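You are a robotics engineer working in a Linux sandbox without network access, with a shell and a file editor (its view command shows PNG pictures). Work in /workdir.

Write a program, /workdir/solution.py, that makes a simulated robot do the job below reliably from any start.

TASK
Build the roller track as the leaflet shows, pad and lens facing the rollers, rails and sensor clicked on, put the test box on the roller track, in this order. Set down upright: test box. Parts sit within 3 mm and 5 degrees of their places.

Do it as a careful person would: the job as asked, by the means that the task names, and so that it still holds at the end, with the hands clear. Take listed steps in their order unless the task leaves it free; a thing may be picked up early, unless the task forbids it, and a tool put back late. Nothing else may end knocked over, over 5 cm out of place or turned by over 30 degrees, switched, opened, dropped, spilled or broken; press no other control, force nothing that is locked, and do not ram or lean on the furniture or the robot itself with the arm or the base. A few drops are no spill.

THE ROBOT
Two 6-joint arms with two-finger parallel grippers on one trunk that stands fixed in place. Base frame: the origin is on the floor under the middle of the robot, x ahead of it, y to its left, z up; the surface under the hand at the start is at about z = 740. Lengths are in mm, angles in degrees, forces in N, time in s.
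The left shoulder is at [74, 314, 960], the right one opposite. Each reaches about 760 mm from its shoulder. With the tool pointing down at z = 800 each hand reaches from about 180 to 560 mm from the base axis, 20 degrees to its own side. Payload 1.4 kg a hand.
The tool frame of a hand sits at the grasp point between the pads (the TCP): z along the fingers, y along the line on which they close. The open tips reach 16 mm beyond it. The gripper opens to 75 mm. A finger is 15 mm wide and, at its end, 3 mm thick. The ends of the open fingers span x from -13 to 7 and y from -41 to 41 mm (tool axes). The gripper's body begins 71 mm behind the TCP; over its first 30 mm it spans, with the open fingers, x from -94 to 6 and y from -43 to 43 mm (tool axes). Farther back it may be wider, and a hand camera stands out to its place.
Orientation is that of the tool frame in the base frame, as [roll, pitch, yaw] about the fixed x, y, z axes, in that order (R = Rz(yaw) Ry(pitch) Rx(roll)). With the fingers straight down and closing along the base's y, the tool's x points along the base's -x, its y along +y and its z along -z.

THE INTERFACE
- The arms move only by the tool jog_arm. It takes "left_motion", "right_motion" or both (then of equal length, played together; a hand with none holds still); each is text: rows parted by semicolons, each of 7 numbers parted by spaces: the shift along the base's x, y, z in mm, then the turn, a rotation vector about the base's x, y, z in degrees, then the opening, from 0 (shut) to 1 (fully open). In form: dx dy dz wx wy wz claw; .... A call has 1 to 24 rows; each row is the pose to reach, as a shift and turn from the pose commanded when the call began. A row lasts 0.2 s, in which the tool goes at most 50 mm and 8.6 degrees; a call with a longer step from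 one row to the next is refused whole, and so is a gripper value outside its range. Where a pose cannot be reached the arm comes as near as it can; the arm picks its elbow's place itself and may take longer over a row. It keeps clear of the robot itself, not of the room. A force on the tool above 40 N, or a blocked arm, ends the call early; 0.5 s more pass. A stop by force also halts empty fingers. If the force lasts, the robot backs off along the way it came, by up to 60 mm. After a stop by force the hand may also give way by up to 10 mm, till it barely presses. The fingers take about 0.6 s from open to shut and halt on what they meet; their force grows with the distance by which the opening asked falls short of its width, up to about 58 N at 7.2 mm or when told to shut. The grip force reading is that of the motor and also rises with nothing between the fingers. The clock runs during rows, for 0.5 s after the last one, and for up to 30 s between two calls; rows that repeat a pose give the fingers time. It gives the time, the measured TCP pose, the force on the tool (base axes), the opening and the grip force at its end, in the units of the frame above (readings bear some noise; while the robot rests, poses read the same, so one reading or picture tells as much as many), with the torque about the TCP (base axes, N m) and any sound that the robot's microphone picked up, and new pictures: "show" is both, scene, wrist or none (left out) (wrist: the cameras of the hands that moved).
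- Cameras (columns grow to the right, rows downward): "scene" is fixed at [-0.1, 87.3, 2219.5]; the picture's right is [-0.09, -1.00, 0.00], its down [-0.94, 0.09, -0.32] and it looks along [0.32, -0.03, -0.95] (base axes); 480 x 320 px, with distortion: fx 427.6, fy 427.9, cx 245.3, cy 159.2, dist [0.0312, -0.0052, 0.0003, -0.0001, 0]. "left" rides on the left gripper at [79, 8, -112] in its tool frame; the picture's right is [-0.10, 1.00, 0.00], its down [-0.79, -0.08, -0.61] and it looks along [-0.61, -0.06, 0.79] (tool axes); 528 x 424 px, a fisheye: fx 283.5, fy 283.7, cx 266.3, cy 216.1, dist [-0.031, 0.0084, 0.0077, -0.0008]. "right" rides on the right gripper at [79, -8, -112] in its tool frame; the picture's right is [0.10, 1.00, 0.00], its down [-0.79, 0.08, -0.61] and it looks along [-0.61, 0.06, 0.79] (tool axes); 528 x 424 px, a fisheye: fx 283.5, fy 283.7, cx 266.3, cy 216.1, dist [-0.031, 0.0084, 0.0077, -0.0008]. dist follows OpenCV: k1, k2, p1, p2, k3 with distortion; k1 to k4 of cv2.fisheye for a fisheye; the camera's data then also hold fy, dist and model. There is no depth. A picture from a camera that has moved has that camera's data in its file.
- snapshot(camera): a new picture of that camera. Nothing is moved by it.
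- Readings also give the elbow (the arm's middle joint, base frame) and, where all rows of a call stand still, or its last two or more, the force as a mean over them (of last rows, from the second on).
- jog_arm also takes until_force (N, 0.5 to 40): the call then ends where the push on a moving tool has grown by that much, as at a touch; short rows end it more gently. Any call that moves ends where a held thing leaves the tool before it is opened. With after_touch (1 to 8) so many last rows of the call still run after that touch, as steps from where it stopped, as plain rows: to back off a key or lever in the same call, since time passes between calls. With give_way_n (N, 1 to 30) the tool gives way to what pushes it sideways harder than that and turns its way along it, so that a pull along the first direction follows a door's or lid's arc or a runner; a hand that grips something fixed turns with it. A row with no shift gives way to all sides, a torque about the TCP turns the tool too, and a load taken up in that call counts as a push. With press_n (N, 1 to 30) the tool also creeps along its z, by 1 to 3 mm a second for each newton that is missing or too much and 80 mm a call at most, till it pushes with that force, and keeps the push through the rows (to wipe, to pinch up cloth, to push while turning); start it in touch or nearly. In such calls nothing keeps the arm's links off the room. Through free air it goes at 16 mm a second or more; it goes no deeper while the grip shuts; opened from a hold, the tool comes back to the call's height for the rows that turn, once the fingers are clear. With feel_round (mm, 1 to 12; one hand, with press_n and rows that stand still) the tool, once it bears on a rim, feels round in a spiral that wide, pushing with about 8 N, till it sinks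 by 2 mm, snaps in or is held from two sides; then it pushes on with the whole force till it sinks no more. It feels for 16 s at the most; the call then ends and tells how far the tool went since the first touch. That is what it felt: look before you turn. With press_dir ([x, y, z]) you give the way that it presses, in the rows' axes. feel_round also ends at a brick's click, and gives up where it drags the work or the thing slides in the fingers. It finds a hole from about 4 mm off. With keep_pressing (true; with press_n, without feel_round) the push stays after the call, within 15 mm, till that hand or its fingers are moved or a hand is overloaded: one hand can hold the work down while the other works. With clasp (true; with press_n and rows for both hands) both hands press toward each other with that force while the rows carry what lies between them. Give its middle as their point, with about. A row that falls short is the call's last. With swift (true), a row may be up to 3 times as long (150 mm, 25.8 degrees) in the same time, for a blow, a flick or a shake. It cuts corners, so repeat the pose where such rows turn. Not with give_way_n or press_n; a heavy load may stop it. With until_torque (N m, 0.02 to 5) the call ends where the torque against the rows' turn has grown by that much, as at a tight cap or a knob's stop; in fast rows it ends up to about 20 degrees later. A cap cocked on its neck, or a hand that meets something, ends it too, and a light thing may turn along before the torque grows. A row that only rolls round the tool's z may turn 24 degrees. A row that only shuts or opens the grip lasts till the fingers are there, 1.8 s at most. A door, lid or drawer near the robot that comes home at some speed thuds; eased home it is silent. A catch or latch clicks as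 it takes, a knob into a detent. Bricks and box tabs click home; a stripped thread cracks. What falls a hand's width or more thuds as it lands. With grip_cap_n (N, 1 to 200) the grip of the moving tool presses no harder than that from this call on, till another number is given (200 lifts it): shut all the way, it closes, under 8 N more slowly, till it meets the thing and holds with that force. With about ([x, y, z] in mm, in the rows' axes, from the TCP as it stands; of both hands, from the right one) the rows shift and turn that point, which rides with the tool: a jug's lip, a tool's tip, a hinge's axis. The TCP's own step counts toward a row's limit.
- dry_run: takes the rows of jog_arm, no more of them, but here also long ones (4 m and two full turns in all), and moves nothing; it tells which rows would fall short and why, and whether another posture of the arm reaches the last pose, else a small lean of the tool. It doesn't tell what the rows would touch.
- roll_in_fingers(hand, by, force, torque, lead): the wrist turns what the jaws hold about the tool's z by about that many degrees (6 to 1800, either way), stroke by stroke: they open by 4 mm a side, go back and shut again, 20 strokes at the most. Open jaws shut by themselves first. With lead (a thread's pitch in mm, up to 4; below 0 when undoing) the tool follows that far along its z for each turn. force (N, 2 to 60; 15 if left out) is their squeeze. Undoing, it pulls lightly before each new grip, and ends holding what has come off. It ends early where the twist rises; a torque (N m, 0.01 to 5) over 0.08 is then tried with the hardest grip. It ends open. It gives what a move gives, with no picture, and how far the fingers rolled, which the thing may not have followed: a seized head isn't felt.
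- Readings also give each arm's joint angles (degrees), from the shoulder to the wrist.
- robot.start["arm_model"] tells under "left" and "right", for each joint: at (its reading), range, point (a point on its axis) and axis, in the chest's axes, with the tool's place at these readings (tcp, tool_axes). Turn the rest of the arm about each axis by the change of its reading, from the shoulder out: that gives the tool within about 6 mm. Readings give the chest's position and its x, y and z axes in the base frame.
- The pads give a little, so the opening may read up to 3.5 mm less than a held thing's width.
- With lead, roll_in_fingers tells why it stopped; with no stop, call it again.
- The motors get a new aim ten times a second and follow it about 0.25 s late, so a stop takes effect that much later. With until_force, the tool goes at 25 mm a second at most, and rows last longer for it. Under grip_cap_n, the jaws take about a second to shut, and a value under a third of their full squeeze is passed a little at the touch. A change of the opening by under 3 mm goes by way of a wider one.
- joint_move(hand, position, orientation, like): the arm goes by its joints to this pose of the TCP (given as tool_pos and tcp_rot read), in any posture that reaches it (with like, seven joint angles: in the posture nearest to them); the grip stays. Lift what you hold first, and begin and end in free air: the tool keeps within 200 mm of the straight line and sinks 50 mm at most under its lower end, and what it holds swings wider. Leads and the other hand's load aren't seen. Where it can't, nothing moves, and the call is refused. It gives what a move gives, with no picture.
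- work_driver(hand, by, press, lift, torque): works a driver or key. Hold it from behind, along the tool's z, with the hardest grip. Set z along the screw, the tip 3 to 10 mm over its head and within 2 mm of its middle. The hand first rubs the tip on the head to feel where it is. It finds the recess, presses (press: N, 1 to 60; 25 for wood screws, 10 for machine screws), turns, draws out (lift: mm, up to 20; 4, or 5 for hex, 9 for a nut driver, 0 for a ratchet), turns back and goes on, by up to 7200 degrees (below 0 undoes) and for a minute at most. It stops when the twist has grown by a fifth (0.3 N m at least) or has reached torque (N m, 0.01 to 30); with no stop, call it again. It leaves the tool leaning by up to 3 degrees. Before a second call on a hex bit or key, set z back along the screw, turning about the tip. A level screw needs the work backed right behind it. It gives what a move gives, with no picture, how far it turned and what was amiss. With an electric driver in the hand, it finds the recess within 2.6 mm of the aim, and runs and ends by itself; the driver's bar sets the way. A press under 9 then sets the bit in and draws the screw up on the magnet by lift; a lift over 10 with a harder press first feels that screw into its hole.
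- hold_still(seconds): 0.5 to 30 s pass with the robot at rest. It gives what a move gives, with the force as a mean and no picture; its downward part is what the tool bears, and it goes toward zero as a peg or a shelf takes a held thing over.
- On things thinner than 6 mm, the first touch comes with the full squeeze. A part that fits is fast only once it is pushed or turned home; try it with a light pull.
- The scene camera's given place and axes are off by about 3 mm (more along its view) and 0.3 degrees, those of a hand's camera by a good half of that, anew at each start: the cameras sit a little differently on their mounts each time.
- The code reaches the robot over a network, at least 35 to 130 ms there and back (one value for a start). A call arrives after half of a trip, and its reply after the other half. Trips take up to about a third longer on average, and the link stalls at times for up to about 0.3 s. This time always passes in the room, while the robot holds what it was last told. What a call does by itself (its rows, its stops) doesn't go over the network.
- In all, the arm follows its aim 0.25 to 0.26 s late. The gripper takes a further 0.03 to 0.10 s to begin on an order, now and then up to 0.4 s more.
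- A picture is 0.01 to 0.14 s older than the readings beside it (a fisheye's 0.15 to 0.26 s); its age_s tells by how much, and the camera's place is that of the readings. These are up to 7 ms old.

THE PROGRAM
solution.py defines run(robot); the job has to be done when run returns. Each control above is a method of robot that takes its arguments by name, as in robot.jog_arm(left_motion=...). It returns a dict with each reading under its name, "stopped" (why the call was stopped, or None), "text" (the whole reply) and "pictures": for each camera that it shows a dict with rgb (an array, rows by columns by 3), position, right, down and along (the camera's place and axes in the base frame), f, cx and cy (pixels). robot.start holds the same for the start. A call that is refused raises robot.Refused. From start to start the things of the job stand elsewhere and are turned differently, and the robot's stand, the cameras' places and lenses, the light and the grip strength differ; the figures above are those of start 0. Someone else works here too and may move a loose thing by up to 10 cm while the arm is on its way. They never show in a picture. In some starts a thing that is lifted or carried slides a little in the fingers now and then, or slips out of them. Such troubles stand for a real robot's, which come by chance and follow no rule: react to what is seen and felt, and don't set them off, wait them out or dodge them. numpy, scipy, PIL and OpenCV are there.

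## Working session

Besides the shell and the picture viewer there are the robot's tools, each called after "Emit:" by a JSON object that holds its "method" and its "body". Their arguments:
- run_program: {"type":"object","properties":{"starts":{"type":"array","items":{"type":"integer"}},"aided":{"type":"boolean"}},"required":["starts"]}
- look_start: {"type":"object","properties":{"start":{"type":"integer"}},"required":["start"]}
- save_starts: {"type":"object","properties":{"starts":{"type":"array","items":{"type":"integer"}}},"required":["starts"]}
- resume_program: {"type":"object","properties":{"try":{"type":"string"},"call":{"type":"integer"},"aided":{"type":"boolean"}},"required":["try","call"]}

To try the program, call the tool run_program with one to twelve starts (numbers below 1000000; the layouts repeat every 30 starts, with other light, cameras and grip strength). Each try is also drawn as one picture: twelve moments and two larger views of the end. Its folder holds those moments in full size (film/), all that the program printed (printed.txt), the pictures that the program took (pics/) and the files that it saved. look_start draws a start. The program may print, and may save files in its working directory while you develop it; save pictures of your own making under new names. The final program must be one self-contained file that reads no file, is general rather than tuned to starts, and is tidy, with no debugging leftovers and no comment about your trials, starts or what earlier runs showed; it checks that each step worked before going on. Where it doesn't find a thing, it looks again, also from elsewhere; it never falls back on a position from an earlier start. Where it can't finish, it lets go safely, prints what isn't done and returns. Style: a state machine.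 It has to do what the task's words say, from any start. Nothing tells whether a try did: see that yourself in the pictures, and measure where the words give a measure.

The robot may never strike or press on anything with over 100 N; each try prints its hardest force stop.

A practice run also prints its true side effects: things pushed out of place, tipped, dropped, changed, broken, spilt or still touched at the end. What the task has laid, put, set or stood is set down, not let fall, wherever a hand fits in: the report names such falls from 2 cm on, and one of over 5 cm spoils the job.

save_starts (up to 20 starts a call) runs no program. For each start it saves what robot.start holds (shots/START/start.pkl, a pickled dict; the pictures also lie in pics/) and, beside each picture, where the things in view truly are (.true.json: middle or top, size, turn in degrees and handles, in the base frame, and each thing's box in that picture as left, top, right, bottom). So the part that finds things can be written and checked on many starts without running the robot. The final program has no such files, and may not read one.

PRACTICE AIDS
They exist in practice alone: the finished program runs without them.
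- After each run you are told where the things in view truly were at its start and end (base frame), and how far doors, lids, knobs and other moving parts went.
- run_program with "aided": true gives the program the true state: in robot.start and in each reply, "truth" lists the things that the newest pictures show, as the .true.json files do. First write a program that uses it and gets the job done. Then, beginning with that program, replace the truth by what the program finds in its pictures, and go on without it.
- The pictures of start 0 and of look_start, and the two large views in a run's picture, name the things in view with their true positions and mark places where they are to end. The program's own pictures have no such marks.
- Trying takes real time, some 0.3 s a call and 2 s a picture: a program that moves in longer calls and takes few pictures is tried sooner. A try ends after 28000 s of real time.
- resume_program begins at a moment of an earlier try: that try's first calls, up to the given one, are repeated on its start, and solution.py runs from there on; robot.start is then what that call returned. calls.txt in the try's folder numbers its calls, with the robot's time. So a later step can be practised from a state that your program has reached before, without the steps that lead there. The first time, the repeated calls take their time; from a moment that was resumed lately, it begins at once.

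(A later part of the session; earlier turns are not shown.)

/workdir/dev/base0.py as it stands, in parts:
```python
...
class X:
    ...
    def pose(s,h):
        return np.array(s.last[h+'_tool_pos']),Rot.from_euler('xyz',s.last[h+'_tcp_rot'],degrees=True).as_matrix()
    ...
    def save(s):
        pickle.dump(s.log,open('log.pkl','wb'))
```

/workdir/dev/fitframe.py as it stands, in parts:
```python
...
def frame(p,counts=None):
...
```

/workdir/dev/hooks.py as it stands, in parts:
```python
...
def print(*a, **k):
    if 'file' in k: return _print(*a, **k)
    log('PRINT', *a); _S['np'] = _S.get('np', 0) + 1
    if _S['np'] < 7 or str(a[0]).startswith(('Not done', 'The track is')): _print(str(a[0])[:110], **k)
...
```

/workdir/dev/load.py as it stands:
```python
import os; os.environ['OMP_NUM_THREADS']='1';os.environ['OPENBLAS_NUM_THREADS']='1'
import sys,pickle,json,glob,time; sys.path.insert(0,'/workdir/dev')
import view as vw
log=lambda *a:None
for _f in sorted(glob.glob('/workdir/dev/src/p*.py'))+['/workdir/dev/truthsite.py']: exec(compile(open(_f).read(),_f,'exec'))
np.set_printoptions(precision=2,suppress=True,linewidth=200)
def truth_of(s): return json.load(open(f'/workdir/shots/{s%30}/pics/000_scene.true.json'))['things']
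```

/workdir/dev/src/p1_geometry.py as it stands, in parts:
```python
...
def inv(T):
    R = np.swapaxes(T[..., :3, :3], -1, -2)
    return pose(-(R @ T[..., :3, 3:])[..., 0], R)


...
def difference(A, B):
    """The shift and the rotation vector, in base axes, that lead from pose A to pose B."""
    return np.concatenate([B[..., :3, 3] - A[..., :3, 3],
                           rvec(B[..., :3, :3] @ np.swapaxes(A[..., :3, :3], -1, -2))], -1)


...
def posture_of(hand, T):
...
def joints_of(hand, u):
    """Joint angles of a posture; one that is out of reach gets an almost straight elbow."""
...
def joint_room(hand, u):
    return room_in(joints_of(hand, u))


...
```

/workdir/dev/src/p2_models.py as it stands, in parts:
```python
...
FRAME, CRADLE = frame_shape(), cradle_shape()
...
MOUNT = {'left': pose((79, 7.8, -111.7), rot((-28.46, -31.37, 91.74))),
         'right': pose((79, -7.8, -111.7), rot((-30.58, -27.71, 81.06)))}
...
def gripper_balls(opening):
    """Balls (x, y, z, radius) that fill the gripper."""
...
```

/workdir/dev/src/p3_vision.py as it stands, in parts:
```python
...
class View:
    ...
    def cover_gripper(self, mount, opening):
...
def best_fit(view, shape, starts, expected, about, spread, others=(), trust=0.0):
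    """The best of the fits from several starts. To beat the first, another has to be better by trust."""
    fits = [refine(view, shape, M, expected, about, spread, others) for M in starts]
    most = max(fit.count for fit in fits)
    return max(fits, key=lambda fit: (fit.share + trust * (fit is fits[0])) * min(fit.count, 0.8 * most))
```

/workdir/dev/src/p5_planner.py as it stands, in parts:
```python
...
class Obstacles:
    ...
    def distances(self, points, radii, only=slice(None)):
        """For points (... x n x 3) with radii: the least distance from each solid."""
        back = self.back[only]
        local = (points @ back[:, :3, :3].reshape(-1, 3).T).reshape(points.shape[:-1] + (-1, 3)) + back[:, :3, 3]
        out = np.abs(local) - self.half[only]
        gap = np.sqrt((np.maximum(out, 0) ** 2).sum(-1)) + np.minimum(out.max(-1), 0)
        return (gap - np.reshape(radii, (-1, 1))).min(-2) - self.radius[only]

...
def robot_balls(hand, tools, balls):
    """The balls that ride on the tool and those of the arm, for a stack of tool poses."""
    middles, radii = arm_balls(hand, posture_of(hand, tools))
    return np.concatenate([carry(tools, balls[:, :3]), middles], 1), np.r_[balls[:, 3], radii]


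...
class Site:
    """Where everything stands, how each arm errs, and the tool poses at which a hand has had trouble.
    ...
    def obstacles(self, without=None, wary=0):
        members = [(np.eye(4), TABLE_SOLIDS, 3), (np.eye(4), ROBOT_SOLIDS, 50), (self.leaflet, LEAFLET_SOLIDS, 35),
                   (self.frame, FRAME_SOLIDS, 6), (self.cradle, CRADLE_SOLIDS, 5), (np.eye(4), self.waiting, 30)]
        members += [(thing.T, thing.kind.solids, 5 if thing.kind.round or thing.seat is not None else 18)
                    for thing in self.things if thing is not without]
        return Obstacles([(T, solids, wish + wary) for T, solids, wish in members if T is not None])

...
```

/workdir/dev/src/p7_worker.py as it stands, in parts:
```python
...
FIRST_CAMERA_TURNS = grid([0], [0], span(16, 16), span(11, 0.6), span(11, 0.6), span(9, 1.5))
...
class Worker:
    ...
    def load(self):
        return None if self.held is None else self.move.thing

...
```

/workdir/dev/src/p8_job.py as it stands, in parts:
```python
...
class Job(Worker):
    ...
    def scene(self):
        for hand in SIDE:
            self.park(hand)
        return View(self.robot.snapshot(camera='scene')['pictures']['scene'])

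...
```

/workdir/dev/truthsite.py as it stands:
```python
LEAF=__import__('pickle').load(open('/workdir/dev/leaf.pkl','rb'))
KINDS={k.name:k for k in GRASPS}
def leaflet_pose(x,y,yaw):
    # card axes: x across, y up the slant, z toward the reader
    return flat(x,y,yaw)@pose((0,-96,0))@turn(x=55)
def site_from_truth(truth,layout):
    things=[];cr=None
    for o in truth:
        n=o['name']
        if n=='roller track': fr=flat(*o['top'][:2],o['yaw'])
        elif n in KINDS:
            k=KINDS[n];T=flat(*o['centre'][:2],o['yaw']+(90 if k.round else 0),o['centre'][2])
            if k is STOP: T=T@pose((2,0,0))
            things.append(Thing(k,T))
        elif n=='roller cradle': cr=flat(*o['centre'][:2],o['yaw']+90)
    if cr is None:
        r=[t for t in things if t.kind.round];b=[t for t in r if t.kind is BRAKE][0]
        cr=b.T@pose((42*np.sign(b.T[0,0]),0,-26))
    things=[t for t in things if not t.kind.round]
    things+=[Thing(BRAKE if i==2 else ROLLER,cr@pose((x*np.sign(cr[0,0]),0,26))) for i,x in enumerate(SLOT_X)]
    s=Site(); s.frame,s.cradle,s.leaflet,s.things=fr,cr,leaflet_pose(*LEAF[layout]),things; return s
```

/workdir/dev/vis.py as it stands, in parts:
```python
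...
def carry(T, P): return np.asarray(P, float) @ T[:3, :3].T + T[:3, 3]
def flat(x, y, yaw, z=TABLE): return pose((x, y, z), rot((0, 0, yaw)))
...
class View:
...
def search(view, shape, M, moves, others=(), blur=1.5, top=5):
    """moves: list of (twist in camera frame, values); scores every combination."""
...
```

Emit:
{"method": "run_program", "body": {"starts": [311,312,313,314,315,316,317,318,319]}}

```text
start 311: the program ran to its end; ended at 641 s after 476 calls; force stops 0; side effects: none; picture: runs/044_start311/film.png
truly, at the start (base frame, mm): track roller middle [392.0, 365.0, 766.0], turned 157.0 degrees; track roller middle [430.0, 348.0, 766.0], turned 157.0 degrees; track roller middle [507.0, 315.0, 766.0], turned 157.0 degrees; track roller middle [546.0, 298.0, 766.0], turned 157.0 degrees; track roller middle [584.0, 282.0, 766.0], turned 157.0 degrees; brake roller middle [469.0, 331.0, 766.0], turned 157.0 degrees; track roller middle [623.0, 265.0, 766.0], turned 157.0 degrees; end stop middle [528.0, 13.0, 771.0], turned 7.0 degrees; guide rail middle [306.0, -7.0, 753.0], turned -91.0 degrees; guide rail middle [370.0, -65.0, 753.0], turned 78.0 degrees; photo sensor middle [532.0, -282.0, 765.0], turned -139.0 degrees; test box middle [580.0, -441.0, 775.0], turned -1.0 degrees; roller track top [505.0, 9.0, 796.0], turned -90.0 degrees; roller cradle middle [507.0, 315.0, 754.0], turned -113.0 degrees
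truly, at the end (base frame, mm): track roller middle [504.0, -117.0, 784.0], turned -90.0 degrees; track roller middle [505.0, -33.0, 784.0], turned -90.0 degrees; track roller middle [504.0, 9.0, 784.0], turned 90.0 degrees; track roller middle [504.0, 51.0, 784.0], turned -90.0 degrees; track roller middle [504.0, 93.0, 784.0], turned 90.0 degrees; brake roller middle [503.0, -75.0, 784.0], turned 90.0 degrees; track roller middle [504.0, 135.0, 784.0], turned 90.0 degrees; end stop middle [505.0, -150.0, 799.0], turned -90.0 degrees; guide rail middle [572.0, 9.0, 811.0], turned -90.0 degrees; guide rail middle [438.0, 9.0, 811.0], turned 90.0 degrees; photo sensor middle [605.0, -54.0, 823.0], turned -92.0 degrees; test box middle [504.0, 10.0, 831.0], turned 90.0 degrees
bring: the right arm stopped: stopped in row 9 (right hand): the held thing left the tool; the commanded pose is now the measured one
The test box is not in its place.
The track is built and the test box is on it.

start 312: the program ran to its end; ended at 1855 s after 879 calls; force stops 0; side effects: none; picture: runs/044_start312/film.png
truly, at the start (base frame, mm): track roller middle [323.0, 171.0, 766.0], turned -180.0 degrees; track roller middle [365.0, 171.0, 766.0], turned -180.0 degrees; track roller middle [449.0, 171.0, 766.0], turned -180.0 degrees; track roller middle [491.0, 172.0, 766.0], turned -180.0 degrees; track roller middle [533.0, 172.0, 766.0], turned -180.0 degrees; brake roller middle [407.0, 171.0, 766.0], turned -180.0 degrees; track roller middle [575.0, 172.0, 766.0], turned -180.0 degrees; end stop middle [275.0, -497.0, 771.0], turned 144.0 degrees; guide rail middle [281.0, -69.0, 753.0], turned 73.0 degrees; guide rail middle [378.0, -387.0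, 753.0], turned -177.0 degrees; photo sensor middle [671.0, -290.0, 765.0], turned -42.0 degrees; test box middle [466.0, -516.0, 775.0], turned 20.0 degrees; roller track top [455.0, -141.0, 796.0], turned -90.0 degrees; roller cradle middle [449.0, 171.0, 754.0], turned -90.0 degrees
truly, at the end (base frame, mm): track roller middle [454.0, -141.0, 784.0], turned 90.0 degrees; track roller middle [454.0, -183.0, 784.0], turned 90.0 degrees; track roller middle [453.0, -267.0, 784.0], turned -90.0 degrees; track roller middle [454.0, -99.0, 784.0], turned -90.0 degrees; track roller middle [454.0, -57.0, 784.0], turned -90.0 degrees; brake roller middle [409.0, 171.0, 766.0], turned 0.0 degrees; track roller middle [454.0, -15.0, 784.0], turned -90.0 degrees; end stop middle [275.0, -497.0, 771.0], turned 144.0 degrees; guide rail middle [281.0, -69.0, 753.0], turned 73.0 degrees; guide rail middle [378.0, -387.0, 753.0], turned -177.0 degrees; photo sensor middle [671.0, -290.0, 765.0], turned -42.0 degrees; test box middle [469.0, -466.0, 775.0], turned 18.0 degrees; roller track top [455.0, -141.0, 796.0], turned -90.0 degrees
approach: the right arm stopped: stopped in row 13 (right hand): the arm was blocked (hand on something outside); the commanded pose is now the measured one
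grasp: the fingers are held up above the part
grasp: the fingers are held up above the part
grasp: the fingers are held up above the part
grasp: the fingers are held up above the part
grasp: the fingers are held up above the part
grasp: the fingers are held up above the part
grasp: the fingers are held up above the part
grasp: the fingers are held up above the part
grasp: the fingers are held up above the part
grasp: the fingers are held up above the part
grasp: the fingers are held up above the part
Not done: brake roller, guide rail, guide rail, end stop, photo sensor, test box

start 313: the program ran to its end; ended at 524 s after 402 calls; force stops 0; side effects: none; picture: runs/044_start313/film.png
truly, at the start (base frame, mm): track roller middle [357.0, 261.0, 766.0], turned 176.0 degrees; track roller middle [399.0, 258.0, 766.0], turned 176.0 degrees; track roller middle [483.0, 253.0, 766.0], turned 176.0 degrees; track roller middle [525.0, 250.0, 766.0], turned 176.0 degrees; track roller middle [567.0, 247.0, 766.0], turned 176.0 degrees; brake roller middle [441.0, 256.0, 766.0], turned 176.0 degrees; track roller middle [609.0, 245.0, 766.0], turned 176.0 degrees; end stop middle [613.0, -371.0, 771.0], turned -32.0 degrees; guide rail middle [327.0, -83.0, 753.0], turned -93.0 degrees; guide rail middle [396.0, -123.0, 753.0], turned 84.0 degrees; photo sensor middle [589.0, -262.0, 765.0], turned 8.0 degrees; test box middle [413.0, -426.0, 775.0], turned -115.0 degrees; roller track top [505.0, -41.0, 796.0], turned -90.0 degrees; roller cradle middle [482.0, 253.0, 754.0], turned -94.0 degrees
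truly, at the end (base frame, mm): track roller middle [504.0, -41.0, 784.0], turned -90.0 degrees; track roller middle [504.0, 1.0, 784.0], turned -90.0 degrees; track roller middle [504.0, -83.0, 784.0], turned -90.0 degrees; track roller middle [503.0, -167.0, 784.0], turned -90.0 degrees; track roller middle [504.0, 43.0, 784.0], turned -90.0 degrees; brake roller middle [503.0, -125.0, 784.0], turned -90.0 degrees; track roller middle [504.0, 85.0, 784.0], turned -90.0 degrees; end stop middle [506.0, -200.0, 799.0], turned -90.0 degrees; guide rail middle [438.0, -41.0, 811.0], turned -90.0 degrees; guide rail middle [572.0, -41.0, 811.0], turned 90.0 degrees; photo sensor middle [605.0, -104.0, 823.0], turned -90.0 degrees; test box middle [506.0, -42.0, 831.0], turned -90.0 degrees; roller track top [505.0, -41.0, 796.0], turned -90.0 degrees
The track is built and the test box is on it.

start 314: the program ran to its end; ended at 574 s after 435 calls; force stops 0; side effects: none; picture: runs/044_start314/film.png
truly, at the start (base frame, mm): track roller middle [414.0, 314.0, 766.0], turned -168.0 degrees; track roller middle [455.0, 323.0, 766.0], turned -168.0 degrees; track roller middle [537.0, 340.0, 766.0], turned -168.0 degrees; track roller middle [578.0, 349.0, 766.0], turned -168.0 degrees; track roller middle [619.0, 357.0, 766.0], turned -168.0 degrees; brake roller middle [496.0, 332.0, 766.0], turned -168.0 degrees; track roller middle [660.0, 366.0, 766.0], turned -168.0 degrees; end stop middle [569.0, -292.0, 771.0], turned -92.0 degrees; guide rail middle [248.0, 99.0, 753.0], turned -91.0 degrees; guide rail middle [326.0, 53.0, 753.0], turned -87.0 degrees; photo sensor middle [594.0, -196.0, 765.0], turned -171.0 degrees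; test box middle [360.0, -306.0, 775.0], turned 69.0 degrees; roller track top [455.0, 9.0, 796.0], turned -90.0 degrees; roller cradle middle [536.0, 340.0, 754.0], turned -78.0 degrees
truly, at the end (base frame, mm): track roller middle [454.0, -117.0, 784.0], turned -90.0 degrees; track roller middle [455.0, -33.0, 784.0], turned -90.0 degrees; track roller middle [454.0, 9.0, 784.0], turned -90.0 degrees; track roller middle [454.0, 51.0, 784.0], turned -90.0 degrees; track roller middle [455.0, 93.0, 784.0], turned 90.0 degrees; brake roller middle [453.0, -75.0, 784.0], turned -90.0 degrees; track roller middle [455.0, 135.0, 784.0], turned 90.0 degrees; end stop middle [457.0, -150.0, 799.0], turned -90.0 degrees; guide rail middle [388.0, 9.0, 811.0], turned -90.0 degrees; guide rail middle [522.0, 9.0, 811.0], turned -90.0 degrees; photo sensor middle [555.0, -54.0, 823.0], turned -89.0 degrees; test box middle [455.0, 10.0, 831.0], turned 90.0 degrees
The test box is not in its place.
The track is built and the test box is on it.

start 315: the program ran to its end; ended at 614 s after 449 calls; force stops 0; side effects: none; picture: runs/044_start315/film.png
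truly, at the start (base frame, mm): track roller middle [378.0, 331.0, 766.0], turned -171.0 degrees; track roller middle [420.0, 338.0, 766.0], turned -171.0 degrees; track roller middle [503.0, 351.0, 766.0], turned -171.0 degrees; track roller middle [544.0, 357.0, 766.0], turned -171.0 degrees; track roller middle [586.0, 363.0, 766.0], turned -171.0 degrees; brake roller middle [461.0, 344.0, 766.0], turned -171.0 degrees; track roller middle [627.0, 370.0, 766.0], turned -171.0 degrees; end stop middle [493.0, 45.0, 771.0], turned -14.0 degrees; guide rail middle [282.0, -2.0, 753.0], turned 82.0 degrees; guide rail middle [352.0, 77.0, 753.0], turned -92.0 degrees; photo sensor middle [297.0, -330.0, 765.0], turned 104.0 degrees; test box middle [395.0, -338.0, 775.0], turned -39.0 degrees; roller track top [505.0, 9.0, 796.0], turned -90.0 degrees; roller cradle middle [502.0, 351.0, 754.0], turned -81.0 degrees
truly, at the end (base frame, mm): track roller middle [504.0, -118.0, 784.0], turned -90.0 degrees; track roller middle [504.0, -33.0, 784.0], turned -90.0 degrees; track roller middle [503.0, 9.0, 784.0], turned -90.0 degrees; track roller middle [506.0, 51.0, 784.0], turned -90.0 degrees; track roller middle [504.0, 93.0, 784.0], turned -90.0 degrees; brake roller middle [503.0, -75.0, 784.0], turned -90.0 degrees; track roller middle [505.0, 135.0, 784.0], turned -90.0 degrees; end stop middle [505.0, -150.0, 799.0], turned -90.0 degrees; guide rail middle [438.0, 9.0, 811.0], turned 90.0 degrees; guide rail middle [572.0, 9.0, 811.0], turned -90.0 degrees; photo sensor middle [605.0, -54.0, 823.0], turned -90.0 degrees; test box middle [505.0, 8.0, 831.0], turned 90.0 degrees
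The track is built and the test box is on it.

start 316: the program ran to its end; ended at 587 s after 419 calls; force stops 0; side effects: none; picture: runs/044_start316/film.png
truly, at the start (base frame, mm): track roller middle [373.0, 321.0, 766.0], turned -166.0 degrees; track roller middle [414.0, 331.0, 766.0], turned -166.0 degrees; track roller middle [495.0, 351.0, 766.0], turned -166.0 degrees; track roller middle [536.0, 361.0, 766.0], turned -166.0 degrees; track roller middle [577.0, 371.0, 766.0], turned -166.0 degrees; brake roller middle [455.0, 341.0, 766.0], turned -166.0 degrees; track roller middle [618.0, 382.0, 766.0], turned -166.0 degrees; end stop middle [415.0, -355.0, 771.0], turned 61.0 degrees; guide rail middle [282.0, -75.0, 753.0], turned -91.0 degrees; guide rail middle [353.0, 1.0, 753.0], turned -79.0 degrees; photo sensor middle [645.0, -38.0, 765.0], turned 148.0 degrees; test box middle [484.0, -220.0, 775.0], turned 16.0 degrees; roller track top [505.0, 9.0, 796.0], turned -90.0 degrees; roller cradle middle [495.0, 351.0, 754.0], turned -76.0 degrees
truly, at the end (base frame, mm): track roller middle [503.0, -117.0, 784.0], turned -90.0 degrees; track roller middle [504.0, -33.0, 784.0], turned -90.0 degrees; track roller middle [505.0, 9.0, 784.0], turned -90.0 degrees; track roller middle [504.0, 51.0, 784.0], turned -90.0 degrees; track roller middle [504.0, 93.0, 784.0], turned -90.0 degrees; brake roller middle [503.0, -75.0, 784.0], turned -90.0 degrees; track roller middle [506.0, 135.0, 784.0], turned -90.0 degrees; end stop middle [505.0, -150.0, 799.0], turned -90.0 degrees; guide rail middle [572.0, 9.0, 811.0], turned -90.0 degrees; guide rail middle [438.0, 9.0, 811.0], turned -90.0 degrees; photo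 sensor middle [605.0, -54.0, 823.0], turned -90.0 degrees; test box middle [506.0, 7.0, 831.0], turned 90.0 degrees
The track is built and the test box is on it.

start 317: the program ran to its end; ended at 544 s after 398 calls; force stops 0; side effects: none; picture: runs/044_start317/film.png
truly, at the start (base frame, mm): track roller middle [400.0, 230.0, 766.0], turned -163.0 degrees; track roller middle [441.0, 242.0, 766.0], turned -163.0 degrees; track roller middle [521.0, 267.0, 766.0], turned -163.0 degrees; track roller middle [561.0, 280.0, 766.0], turned -163.0 degrees; track roller middle [601.0, 292.0, 766.0], turned -163.0 degrees; brake roller middle [481.0, 255.0, 766.0], turned -163.0 degrees; track roller middle [641.0, 305.0, 766.0], turned -163.0 degrees; end stop middle [403.0, -471.0, 771.0], turned -150.0 degrees; guide rail middle [302.0, 94.0, 753.0], turned -82.0 degrees; guide rail middle [368.0, -55.0, 753.0], turned -91.0 degrees; photo sensor middle [478.0, -73.0, 765.0], turned -7.0 degrees; test box middle [386.0, -343.0, 775.0], turned 171.0 degrees; roller track top [505.0, -41.0, 796.0], turned -90.0 degrees; roller cradle middle [520.0, 267.0, 754.0], turned -73.0 degrees
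truly, at the end (base frame, mm): track roller middle [503.0, -167.0, 784.0], turned -90.0 degrees; track roller middle [504.0, -83.0, 784.0], turned -90.0 degrees; track roller middle [504.0, -41.0, 784.0], turned -90.0 degrees; track roller middle [504.0, 1.0, 784.0], turned -90.0 degrees; track roller middle [504.0, 43.0, 784.0], turned -90.0 degrees; brake roller middle [503.0, -125.0, 784.0], turned -90.0 degrees; track roller middle [504.0, 85.0, 784.0], turned -90.0 degrees; end stop middle [504.0, -200.0, 799.0], turned -90.0 degrees; guide rail middle [438.0, -41.0, 811.0], turned -90.0 degrees; guide rail middle [572.0, -41.0, 811.0], turned -90.0 degrees; photo sensor middle [605.0, -104.0, 823.0], turned -90.0 degrees; test box middle [505.0, -41.0, 831.0], turned -90.0 degrees; roller track top [505.0, -41.0, 796.0], turned -90.0 degrees
The track is built and the test box is on it.

start 318: the program ran to its end; ended at 597 s after 419 calls; force stops 0; side effects: none; picture: runs/044_start318/film.png
truly, at the start (base frame, mm): track roller middle [338.0, 302.0, 766.0], turned 172.0 degrees; track roller middle [380.0, 297.0, 766.0], turned 172.0 degrees; track roller middle [463.0, 285.0, 766.0], turned 172.0 degrees; track roller middle [505.0, 280.0, 766.0], turned 172.0 degrees; track roller middle [546.0, 274.0, 766.0], turned 172.0 degrees; brake roller middle [422.0, 291.0, 766.0], turned 172.0 degrees; track roller middle [588.0, 268.0, 766.0], turned 172.0 degrees; end stop middle [387.0, -415.0, 771.0], turned -77.0 degrees; guide rail middle [240.0, 8.0, 753.0], turned -96.0 degrees; guide rail middle [310.0, -49.0, 753.0], turned -79.0 degrees; photo sensor middle [418.0, -83.0, 765.0], turned 121.0 degrees; test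 box middle [441.0, -272.0, 775.0], turned -148.0 degrees; roller track top [455.0, -41.0, 796.0], turned -90.0 degrees; roller cradle middle [462.0, 285.0, 754.0], turned -98.0 degrees
truly, at the end (base frame, mm): track roller middle [453.0, -168.0, 784.0], turned -90.0 degrees; track roller middle [454.0, -83.0, 784.0], turned -90.0 degrees; track roller middle [455.0, -41.0, 784.0], turned -90.0 degrees; track roller middle [455.0, 1.0, 784.0], turned -90.0 degrees; track roller middle [456.0, 43.0, 784.0], turned 90.0 degrees; brake roller middle [453.0, -125.0, 784.0], turned 90.0 degrees; track roller middle [455.0, 85.0, 784.0], turned -90.0 degrees; end stop middle [456.0, -201.0, 799.0], turned -90.0 degrees; guide rail middle [388.0, -41.0, 811.0], turned -90.0 degrees; guide rail middle [522.0, -41.0, 811.0], turned -90.0 degrees; photo sensor middle [555.0, -104.0, 823.0], turned -90.0 degrees; test box middle [455.0, -41.0, 831.0], turned -90.0 degrees; roller track top [455.0, -41.0, 796.0], turned -90.0 degrees
The track is built and the test box is on it.

start 319: the program ran to its end; ended at 532 s after 402 calls; force stops 0; side effects: none; picture: runs/044_start319/film.png
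truly, at the start (base frame, mm): track roller middle [406.0, 358.0, 766.0], turned 162.0 degrees; track roller middle [446.0, 345.0, 766.0], turned 162.0 degrees; track roller middle [525.0, 319.0, 766.0], turned 162.0 degrees; track roller middle [565.0, 306.0, 766.0], turned 162.0 degrees; track roller middle [605.0, 293.0, 766.0], turned 162.0 degrees; brake roller middle [486.0, 332.0, 766.0], turned 162.0 degrees; track roller middle [645.0, 280.0, 766.0], turned 162.0 degrees; end stop middle [481.0, -248.0, 771.0], turned -23.0 degrees; guide rail middle [301.0, -45.0, 753.0], turned 79.0 degrees; guide rail middle [378.0, -16.0, 753.0], turned -89.0 degrees; photo sensor middle [354.0, -370.0, 765.0], turned -18.0 degrees; test box middle [354.0, -282.0, 775.0], turned 20.0 degrees; roller track top [505.0, 9.0, 796.0], turned -90.0 degrees; roller cradle middle [525.0, 319.0, 754.0], turned -108.0 degrees
truly, at the end (base frame, mm): track roller middle [504.0, -117.0, 784.0], turned -90.0 degrees; track roller middle [504.0, -33.0, 784.0], turned -90.0 degrees; track roller middle [504.0, 8.0, 784.0], turned 90.0 degrees; track roller middle [504.0, 51.0, 784.0], turned 90.0 degrees; track roller middle [504.0, 93.0, 784.0], turned 90.0 degrees; brake roller middle [503.0, -75.0, 784.0], turned 90.0 degrees; track roller middle [504.0, 135.0, 784.0], turned 90.0 degrees; end stop middle [505.0, -150.0, 799.0], turned -90.0 degrees; guide rail middle [438.0, 9.0, 811.0], turned 90.0 degrees; guide rail middle [572.0, 9.0, 811.0], turned -90.0 degrees; photo sensor middle [605.0, -54.0, 823.0], turned -89.0 degrees; test box middle [505.0, 8.0, 831.0], turned 91.0 degrees
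The track is built and the test box is on it.
```

View /workdir/runs/044_start312/film.png

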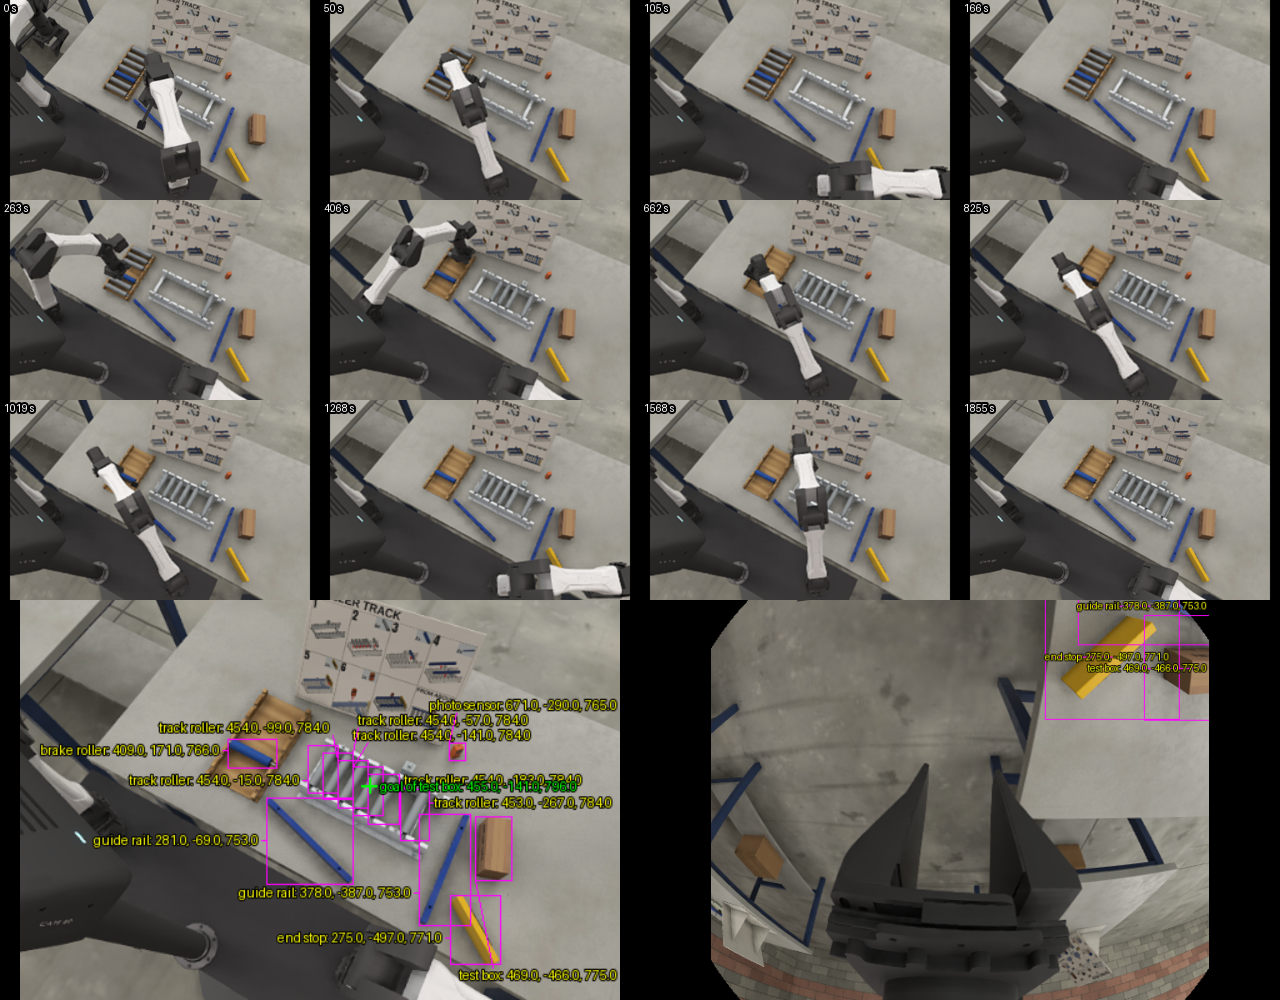

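```bash
cd /workdir/dev && cat > /tmp/y8.py <<'E'
from load import *
np.set_printoptions(precision=0,suppress=True)
out=[]
for f in sorted(glob.glob('/workdir/runs/044_start312/pics/*.json'),key=lambda f:int(f.split('/')[-1].split('_')[0])):
    n,h=f.split('/')[-1][:-5].split('_')
    if h=='scene': out.append(n+'S'); continue
    d=json.load(open(f)); T=pose(d['position'],np.array([d['right'],d['down'],d['along']]).T)@inv(MOUNT[h])
    out.append('%s%s %d,%d,%d'%(n,h[0],*T[:3,3]))
print(len(out)); print('; '.join(out[:110]))
E
PYTHONPATH=.:$PYTHONPATH python3 /tmp/y8.py
```

```text
189
000l 277,438,983; 000S; 000r 249,-112,1024; 004S; 010l 430,-100,947; 017r 414,-165,943; 022r 314,-516,875; 028r 628,-250,832; 037l 364,181,887; 045r 362,178,846; 049r 379,147,848; 053r 379,149,812; 057r 379,149,812; 060r 378,149,811; 064r 378,149,811; 078l 402,146,891; 085r 364,198,850; 088r 337,193,849; 093r 335,193,813; 096r 335,193,811; 099r 334,193,811; 103r 335,193,811; 116l 362,149,891; 124r 435,157,854; 127r 450,171,849; 132r 457,173,809; 135r 456,172,809; 138r 456,173,809; 141r 456,173,809; 154l 452,138,889; 159l 450,198,843; 163l 446,195,801; 170l 427,-262,841; 173l 427,-264,814; 176l 428,-265,813; 180l 428,-265,815; 184l 428,-266,817; 187l 428,-269,788; 192l 431,-222,849; 197l 366,191,845; 201l 367,192,804; 204l 366,192,804; 208l 364,192,802; 215l 431,-181,846; 218l 429,-180,817; 221l 430,-182,819; 225l 431,-182,788; 230l 432,-146,855; 234l 324,169,844; 238l 324,169,804; 241l 324,169,804; 244l 324,169,804; 247l 324,169,804; 254l 450,-138,844; 257l 450,-139,813; 261l 452,-140,818; 265l 453,-141,787; 270l 454,-112,858; 273l 489,172,842; 277l 490,173,803; 284l 455,-99,846; 288l 452,-98,814; 291l 452,-99,816; 295l 452,-99,787; 300l 454,-79,860; 304l 533,173,844; 308l 534,173,804;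 311l 532,172,803; 319l 455,-56,845; 322l 451,-56,815; 325l 452,-57,787; 331l 454,-36,860; 334l 563,171,847; 338l 569,175,806; 344l 456,-13,855; 348l 453,-14,822; 351l 453,-13,794; 356l 455,-2,868; 363r 384,175,850; 366r 400,170,848; 371r 413,173,812; 374r 412,171,810; 377r 412,171,810; 380r 412,171,810; 393l 431,137,889; 400r 406,198,850; 403r 422,172,843; 407r 421,174,809; 411r 418,171,803; 414r 419,172,807; 417r 419,172,807; 429l 441,142,890; 434r 373,153,844; 437r 392,149,844; 441r 406,150,811; 445r 406,149,810; 448r 406,150,809; 451r 405,150,809; 462l 431,136,889; 468r 372,196,844; 471r 390,196,839; 476r 404,196,805; 479r 404,197,807; 483r 403,196,806; 486r 402,194,805; 498l 431,137,889; 504r 416,198,849; 509r 443,194,847; 513r 435,196,813; 517r 432,196,812
```

```bash
cd /workdir/dev && sed -n '/^SIDE/,$p' src/p1_geometry.py; cat > /tmp/y8.py <<'E'
from load import *
np.set_printoptions(precision=1,suppress=True)
for n in '028_right 045_right 053_right 064_right 103_right 141_right 170_left 187_left 225_left 366_right 380_right 417_right 451_right'.split():
    h=n.split('_')[1]; d=json.load(open(f'/workdir/runs/044_start312/pics/{n}.json')); T=pose(d['position'],np.array([d['right'],d['down'],d['along']]).T)@inv(MOUNT[h])
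    u=posture_of(h,T[None]); print(n,T[:3,3],'z',T[:3,2]*10,'q',joints_of(h,u)[0],'room %.1f'%joint_room(h,u)[0])
print([t for t in truth_of(12) if t['name']=='leaflet'])
E
PYTHONPATH=.:$PYTHONPATH python3 /tmp/y8.py; sed -n 24,36p /workdir/runs/044_start312/calls.txt | tr '\n' ';'
```

```text
SIDE = {'left': 1, 'right': -1}
OTHER = {'left': 'right', 'right': 'left'}
DOWN = np.diag([-1.0, 1.0, -1.0])
WRIST = np.array([44.0, 0.0, 166.3])
UPPER_ARM, FOREARM, FOREARM_BEND, WRIST_LINK = 264.0, 252.24, 13.76, 74.0
JOINT_LOW = np.array([-148, -88, FOREARM_BEND, -88, 2, -118])
JOINT_HIGH = np.array([173, 118, 175, 88, 178, 118])


def shoulder(hand):
    return np.array([60.0, 300.0 * SIDE[hand], 960.0])


def posture_of(hand, T):
    M = T[..., :3, :3] @ DOWN
    w = T[..., :3, 3] - T[..., :3, :3] @ WRIST - shoulder(hand)
    az = np.arctan2(w[..., 1], w[..., 0])
    c, s = np.cos(az)[..., None], np.sin(az)[..., None]
    ahead, across = c * M[..., 0, :] + s * M[..., 1, :], c * M[..., 1, :] - s * M[..., 0, :]
    return np.stack([np.degrees(az), np.hypot(w[..., 0], w[..., 1]), w[..., 2],
                     np.degrees(np.arctan2(ahead[..., 2], M[..., 2, 2])),
                     -np.degrees(np.arcsin(np.clip(across[..., 2], -1, 1))),
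                     np.degrees(np.arctan2(across[..., 0], across[..., 1]))], -1)


def in_arm_plane(hand, u, radius, height):
    az = np.radians(u[..., 0])
    return shoulder(hand) + np.stack([radius * np.cos(az), radius * np.sin(az), height], -1)


def tool_of(hand, u):
    R = (rot(u[..., :1] * [0, 0, 1]) @ Rotation.from_euler('YXZ', u[..., 3:], degrees=True).as_matrix() @ DOWN)
    return pose(in_arm_plane(hand, u, u[..., 1], u[..., 2]) + R @ WRIST, R)


def forearm_end(u):
    pitch = np.radians(u[..., 3])
    return u[..., 1] + WRIST_LINK * np.sin(pitch), u[..., 2] + WRIST_LINK * np.cos(pitch)


def joints_of(hand, u):
    """Joint angles of a posture; one that is out of reach gets an almost straight elbow."""
    radius, height = forearm_end(u)
    d = np.clip(np.hypot(radius - 20, height), 30, UPPER_ARM + FOREARM - 1)
    bend = np.degrees(np.arccos((d * d - UPPER_ARM ** 2 - FOREARM ** 2) / (2 * UPPER_ARM * FOREARM)))
    lean = np.degrees(np.arctan2(radius - 20, height)
                      - np.arccos((d * d + UPPER_ARM ** 2 - FOREARM ** 2) / (2 * d * UPPER_ARM)))
    elbow, s = bend + FOREARM_BEND, SIDE[hand]
    return np.stack([-s * u[..., 0], lean, elbow, u[..., 3] - lean - elbow + 180,
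                     90 + s * u[..., 4], s * u[..., 5]], -1)


def room_in(q):
    """How far the joint that is nearest to its end is from it."""
    room = np.minimum(q - JOINT_LOW, JOINT_HIGH - q)
    room[..., 2] -= 15
    return room.min(-1)


def joint_room(hand, u):
    return room_in(joints_of(hand, u))


def within_limits(q):
    return np.clip(q, JOINT_LOW + 1, JOINT_HIGH - 1)


def tool_at(hand, q):
    s, lean, fore = SIDE[hand], np.radians(q[..., 1]), np.radians(q[..., 1] + q[..., 2] - FOREARM_BEND)
    pitch = q[..., 1] + q[..., 2] + q[..., 3] - 180
    radius = 20 + UPPER_ARM * np.sin(lean) + FOREARM * np.sin(fore) - WRIST_LINK * np.sin(np.radians(pitch))
    height = UPPER_ARM * np.cos(lean) + FOREARM * np.cos(fore) - WRIST_LINK * np.cos(np.radians(pitch))
    return tool_of(hand, np.stack([-s * q[..., 0], radius, height, pitch, s * (q[..., 4] - 90), s * q[..., 5]], -1))


def joint_jacobian(hand, q):
    """Shift and turn of the tool for one degree of each joint."""
    return difference(tool_at(hand, q), tool_at(hand, q + 0.01 * np.eye(6))).T / 0.01
028_right [ 628.1 -250.4  832. ] z [ 1.8  0.2 -9.8] q [  9.5  73.8  22.1  73.8  90.3 -93.1] room -6.6
045_right [362.3 178.6 846. ] z [-0.6  5.8 -8.1] q [ 52.9  56.3  55.3  40.7  66.4 -28. ] room 26.5
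053_right [379.2 149.4 812. ] z [-0.8  4.7 -8.8] q [ 50.6  63.   48.1  49.4  68.5 -32.5] room 19.3
064_right [378.8 149.5 811.8] z [-0.9  4.7 -8.8] q [ 50.6  63.   48.1  49.4  68.5 -32.5] room 19.4
103_right [335.  193.9 811.4] z [-0.9  5.8 -8.1] q [ 56.   58.2  59.8  34.2  66.9 -25.5] room 31.0
141_right [456.4 173.2 809.6] z [ 0.2  6.9 -7.2] q [ 44.9  66.8  46.7  31.8  61.8 -36.4] room 18.0
170_left [ 427.9 -262.   841.5] z [ 3.6 -6.  -7.2] q [52.3 70.3 38.7 27.1 85.4 63.7] room 9.9
187_left [ 428.5 -269.1  788.5] z [ 3.9 -6.1 -6.9] q [53.  74.  45.  14.6 87.  64.6] room 16.3
225_left [ 431.1 -182.9  788.8] z [ 2.5 -5.2 -8.2] q [46.3 64.6 57.2 24.6 79.8 55.5] room 28.5
366_right [400.8 170.4 848.6] z [ 1.6  4.7 -8.7] q [ 54.1  57.9  50.9  42.2  81.5 -35.1] room 22.1
380_right [412.3 171.8 810.8] z [ 1.6  4.8 -8.6] q [ 53.1  62.2  51.5  37.2  80.9 -35.7] room 22.7
417_right [419.8 172.7 807.2] z [-0.7  6.9 -7.2] q [ 46.1  63.6  53.2  31.3  57.9 -31.4] room 24.5
451_right [405.5 150.8 809.7] z [ 3.   3.6 -8.8] q [ 56.   57.6  60.9  33.7  92.8 -36.7] room 32.1
[]
24 51.1 s jog_arm;25 52.3 s jog_arm;26 57.8 s jog_arm;27 61.1 s jog_arm;28 62.3 s hold_still;29 62.5 s snapshot;30 66.8 s jog_arm;31 72.2 s jog_arm;32 74.3 s jog_arm;33 75.5 s hold_still;34 76.6 s hold_still;35 76.8 s snapshot;36 78.7 s jog_arm;
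```

```bash
cd /workdir/dev && cat > /workdir/solution.py <<'E'
def run(robot):
    def show(n, r): print(n, r['right_tool_pos'], r['right_tcp_rot'], r['right_wrist_force'], r.get('stopped'))
    show('start', robot.start)
    print([l for l in robot.start['text'].split('\n') if not l.startswith(('left', 'right', 'chest', 'clock'))])
    show('hold', robot.hold_still(seconds=1))
    robot.snapshot(camera='scene'); robot.snapshot(camera='right')
    show('zero', robot.jog_arm(right_motion='0 0 0 0 0 0 0.5; 0 0 0 0 0 0 0.5'))
    show('-60,0,60', robot.jog_arm(right_motion='-20 0 20 0 0 0 0.5; -40 0 40 0 0 0 0.5; -60 0 60 0 0 0 0.5; -60 0 60 0 0 0 0.5'))
    show('hold', robot.hold_still(seconds=1))
E
```

```text
(no output)
```

Emit:
{"method": "resume_program", "body": {"try": "044_start312", "call": 30}}

```text
start 312: the program ran to its end; ended at 73 s after 6 calls; force stops 0; side effects: none; picture: runs/045_start312/film.png
truly, at the start (base frame, mm): track roller middle [323.0, 171.0, 766.0], turned -180.0 degrees; track roller middle [365.0, 171.0, 766.0], turned -180.0 degrees; track roller middle [449.0, 171.0, 766.0], turned -180.0 degrees; track roller middle [491.0, 172.0, 766.0], turned -180.0 degrees; track roller middle [533.0, 172.0, 766.0], turned -180.0 degrees; brake roller middle [407.0, 171.0, 766.0], turned -180.0 degrees; track roller middle [575.0, 172.0, 766.0], turned -180.0 degrees; end stop middle [275.0, -497.0, 771.0], turned 144.0 degrees; guide rail middle [281.0, -69.0, 753.0], turned 73.0 degrees; guide rail middle [378.0, -387.0, 753.0], turned -177.0 degrees; photo sensor middle [671.0, -290.0, 765.0], turned -42.0 degrees; test box middle [466.0, -516.0, 775.0], turned 20.0 degrees; roller track top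 [455.0, -141.0, 796.0], turned -90.0 degrees; roller cradle middle [449.0, 171.0, 754.0], turned -90.0 degrees
truly, at the end (base frame, mm): track roller middle [323.0, 171.0, 766.0], turned -180.0 degrees; track roller middle [365.0, 171.0, 766.0], turned -180.0 degrees; track roller middle [449.0, 171.0, 766.0], turned -180.0 degrees; track roller middle [491.0, 172.0, 766.0], turned -180.0 degrees; track roller middle [533.0, 172.0, 766.0], turned -180.0 degrees; brake roller middle [407.0, 171.0, 766.0], turned -180.0 degrees; track roller middle [575.0, 172.0, 766.0], turned -180.0 degrees; end stop middle [275.0, -497.0, 771.0], turned 144.0 degrees; guide rail middle [281.0, -69.0, 753.0], turned 73.0 degrees; guide rail middle [378.0, -387.0, 753.0], turned -177.0 degrees; photo sensor middle [671.0, -290.0, 765.0], turned -42.0 degrees; test box middle [469.0, -466.0, 775.0], turned 18.0 degrees; roller track top [455.0, -141.0, 796.0], turned -90.0 degrees
start [94.1, -533.0, 1007.9] [177.6, 3.6, 86.6] [0.7, -2.2, -0.2] None
['stops so far: 1']
hold [94.1, -533.0, 1007.9] [177.6, 3.6, 86.6] [1.1, -1.5, 0.7] None
zero [93.8, -532.6, 1008.0] [177.5, 3.4, 86.1] [0.8, -0.5, 0.2] None
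-60,0,60 [54.0, -530.8, 1046.5] [177.7, 3.4, 86.0] [0.3, 1.3, -1.8] None
hold [53.9, -530.9, 1046.5] [177.7, 3.4, 86.0] [0.0, 1.1, -1.0] None
```

```bash
sed -n 1,36p /workdir/runs/044_start312/calls.txt | sed 's/hold_still/h/; s/jog_arm/J/; s/snapshot/PIC/; s/ s / /' | tr '\n' ';'; sed -i 's/-20 0 20 0 0 0 0.5; -40 0 40 0 0 0 0.5; -60 0 60 0 0 0 0.5; -60 0 60 0 0 0 0.5/-20 -20 20 0 0 0 0.5; -40 -40 40 0 0 0 0.5; -60 -60 60 0 0 0 0.5; -60 -60 60 0 0 0 0.5/; s/-60,0,60/-60,-60,60/' /workdir/solution.py
```

```text
1 2.8 J;2 6.5 J;3 6.7 PIC;4 13.9 J;5 14.7 J;6 15.9 h;7 17.0 h;8 17.2 PIC;9 23.9 J;10 24.7 J;11 28.6 J;12 29.8 h;13 29.9 PIC;14 33.5 J;15 34.7 h;16 35.9 h;17 36.0 PIC;18 41.7 J;19 42.9 h;20 44.0 h;21 45.1 h;22 45.3 PIC;23 50.2 J;24 51.1 J;25 52.3 J;26 57.8 J;27 61.1 J;28 62.3 h;29 62.5 PIC;30 66.8 J;31 72.2 J;32 74.3 J;33 75.5 h;34 76.6 h;35 76.8 PIC;36 78.7 J;
```

Emit:
{"method": "resume_program", "body": {"try": "044_start312", "call": 23}}

```text
start 312: the program ran to its end; ended at 57 s after 6 calls; force stops 0; side effects: none; picture: runs/046_start312/film.png
truly, at the start (base frame, mm): track roller middle [323.0, 171.0, 766.0], turned -180.0 degrees; track roller middle [365.0, 171.0, 766.0], turned -180.0 degrees; track roller middle [449.0, 171.0, 766.0], turned -180.0 degrees; track roller middle [491.0, 172.0, 766.0], turned -180.0 degrees; track roller middle [533.0, 172.0, 766.0], turned -180.0 degrees; brake roller middle [407.0, 171.0, 766.0], turned -180.0 degrees; track roller middle [575.0, 172.0, 766.0], turned -180.0 degrees; end stop middle [275.0, -497.0, 771.0], turned 144.0 degrees; guide rail middle [281.0, -69.0, 753.0], turned 73.0 degrees; guide rail middle [378.0, -387.0, 753.0], turned -177.0 degrees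; photo sensor middle [671.0, -290.0, 765.0], turned -42.0 degrees; test box middle [466.0, -516.0, 775.0], turned 20.0 degrees; roller track top [455.0, -141.0, 796.0], turned -90.0 degrees; roller cradle middle [449.0, 171.0, 754.0], turned -90.0 degrees
truly, at the end (base frame, mm): track roller middle [323.0, 171.0, 766.0], turned -180.0 degrees; track roller middle [365.0, 171.0, 766.0], turned -180.0 degrees; track roller middle [449.0, 171.0, 766.0], turned -180.0 degrees; track roller middle [491.0, 172.0, 766.0], turned -180.0 degrees; track roller middle [533.0, 172.0, 766.0], turned -180.0 degrees; brake roller middle [407.0, 171.0, 766.0], turned -180.0 degrees; track roller middle [575.0, 172.0, 766.0], turned -180.0 degrees; end stop middle [275.0, -497.0, 771.0], turned 144.0 degrees; guide rail middle [281.0, -69.0, 753.0], turned 73.0 degrees; guide rail middle [378.0, -387.0, 753.0], turned -177.0 degrees; photo sensor middle [671.0, -290.0, 765.0], turned -42.0 degrees; test box middle [469.0, -466.0, 775.0], turned 18.0 degrees; roller track top [455.0, -141.0, 796.0], turned -90.0 degrees; roller cradle middle [449.0, 171.0, 754.0], turned -90.0 degrees; leaflet middle [746.0, -27.0, 873.0], turned -83.0 degrees
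start [410.5, -27.1, 848.3] [-168.0, -18.9, -91.7] [-4.3, -5.6, -1.7] stopped in row 13 (right hand): the arm was blocked (hand on something outside); the commanded pose is now the measured one
['stops so far: 1', 'stopped in row 13 (right hand): the arm was blocked (hand on something outside); the commanded pose is now the measured one']
hold [416.2, -20.9, 847.0] [-168.9, -14.2, -93.9] [-1.7, -0.6, -1.8] None
zero [418.5, -18.0, 851.3] [-168.4, -12.8, -94.4] [0.5, 0.7, -0.6] None
-60,-60,60 [360.9, -77.2, 912.0] [-168.1, -12.4, -94.4] [1.9, 1.3, -0.6] None
hold [360.8, -77.3, 912.0] [-168.1, -12.5, -94.4] [1.2, 1.4, -0.2] None
```

```bash
cd /workdir/runs && ls 046_start312/pics/*.png; python3 - <<'E'
from PIL import Image
import glob
fs=sorted(glob.glob('046_start312/pics/*scene.png'))[-1:]+sorted(glob.glob('046_start312/pics/*right.png'))[-1:]+['044_start312/pics/028_right.png']
W=Image.new('RGB',(480+2*528,424)); x=0
for f in fs:
    im=Image.open(f).convert('RGB'); W.paste(im,(x,0)); x+=im.width
W.save('/tmp/m.png')
E
cd /workdir/dev; cat > /tmp/y9.py <<'E'
from load import *
np.set_printoptions(precision=1,suppress=True)
s=Site(); s.frame=flat(455,-141,-90); s.cradle=flat(449,171,-90); O=s.obstacles()
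f0=sorted(glob.glob('/workdir/runs/046_start312/pics/*right.png'))[-1]
d=json.load(open(f0[:-3]+'json')); d['rgb']=cv2.imread(f0)[:,:,::-1]
v=View(d,np.array([160,160,160.])); v.cover_gripper(MOUNT['right'],36); read=v.T; e=inv(v.T)@s.frame
f=best_fit(v,FRAME,[e]+search(v,FRAME,e,np.eye(4),FIRST_CAMERA_TURNS,[],12),e,inv(MOUNT['right']),(30,30,30,10,10,10))
tool=s.frame@inv(f.M)@inv(MOUNT['right']); rd=read@inv(MOUNT['right']); print(f.share,f.count,'read',rd[:3,3],'true',tool[:3,3],difference(rd,tool))
b=gripper_balls(36); gaps=O.distances(*robot_balls('right',tool[None],b))[0]; print(gaps.min(),inv(O.back[gaps.argmin()])[:3,3], 'lowest',carry(tool,b[:,:3])[:,2].min())
E
PYTHONPATH=.:$PYTHONPATH python3 /tmp/y9.py
```

```text
046_start312/pics/033_scene.png
046_start312/pics/034_right.png
0.762966068821186 745 read [415.7 -20.6 846.3] true [410.   -8.6 845.4] [-5.6 12.  -0.9  0.6 -4.6 -0.1]
23.601972655702085 [388. -36. 798.] lowest 825.5559461528283
```

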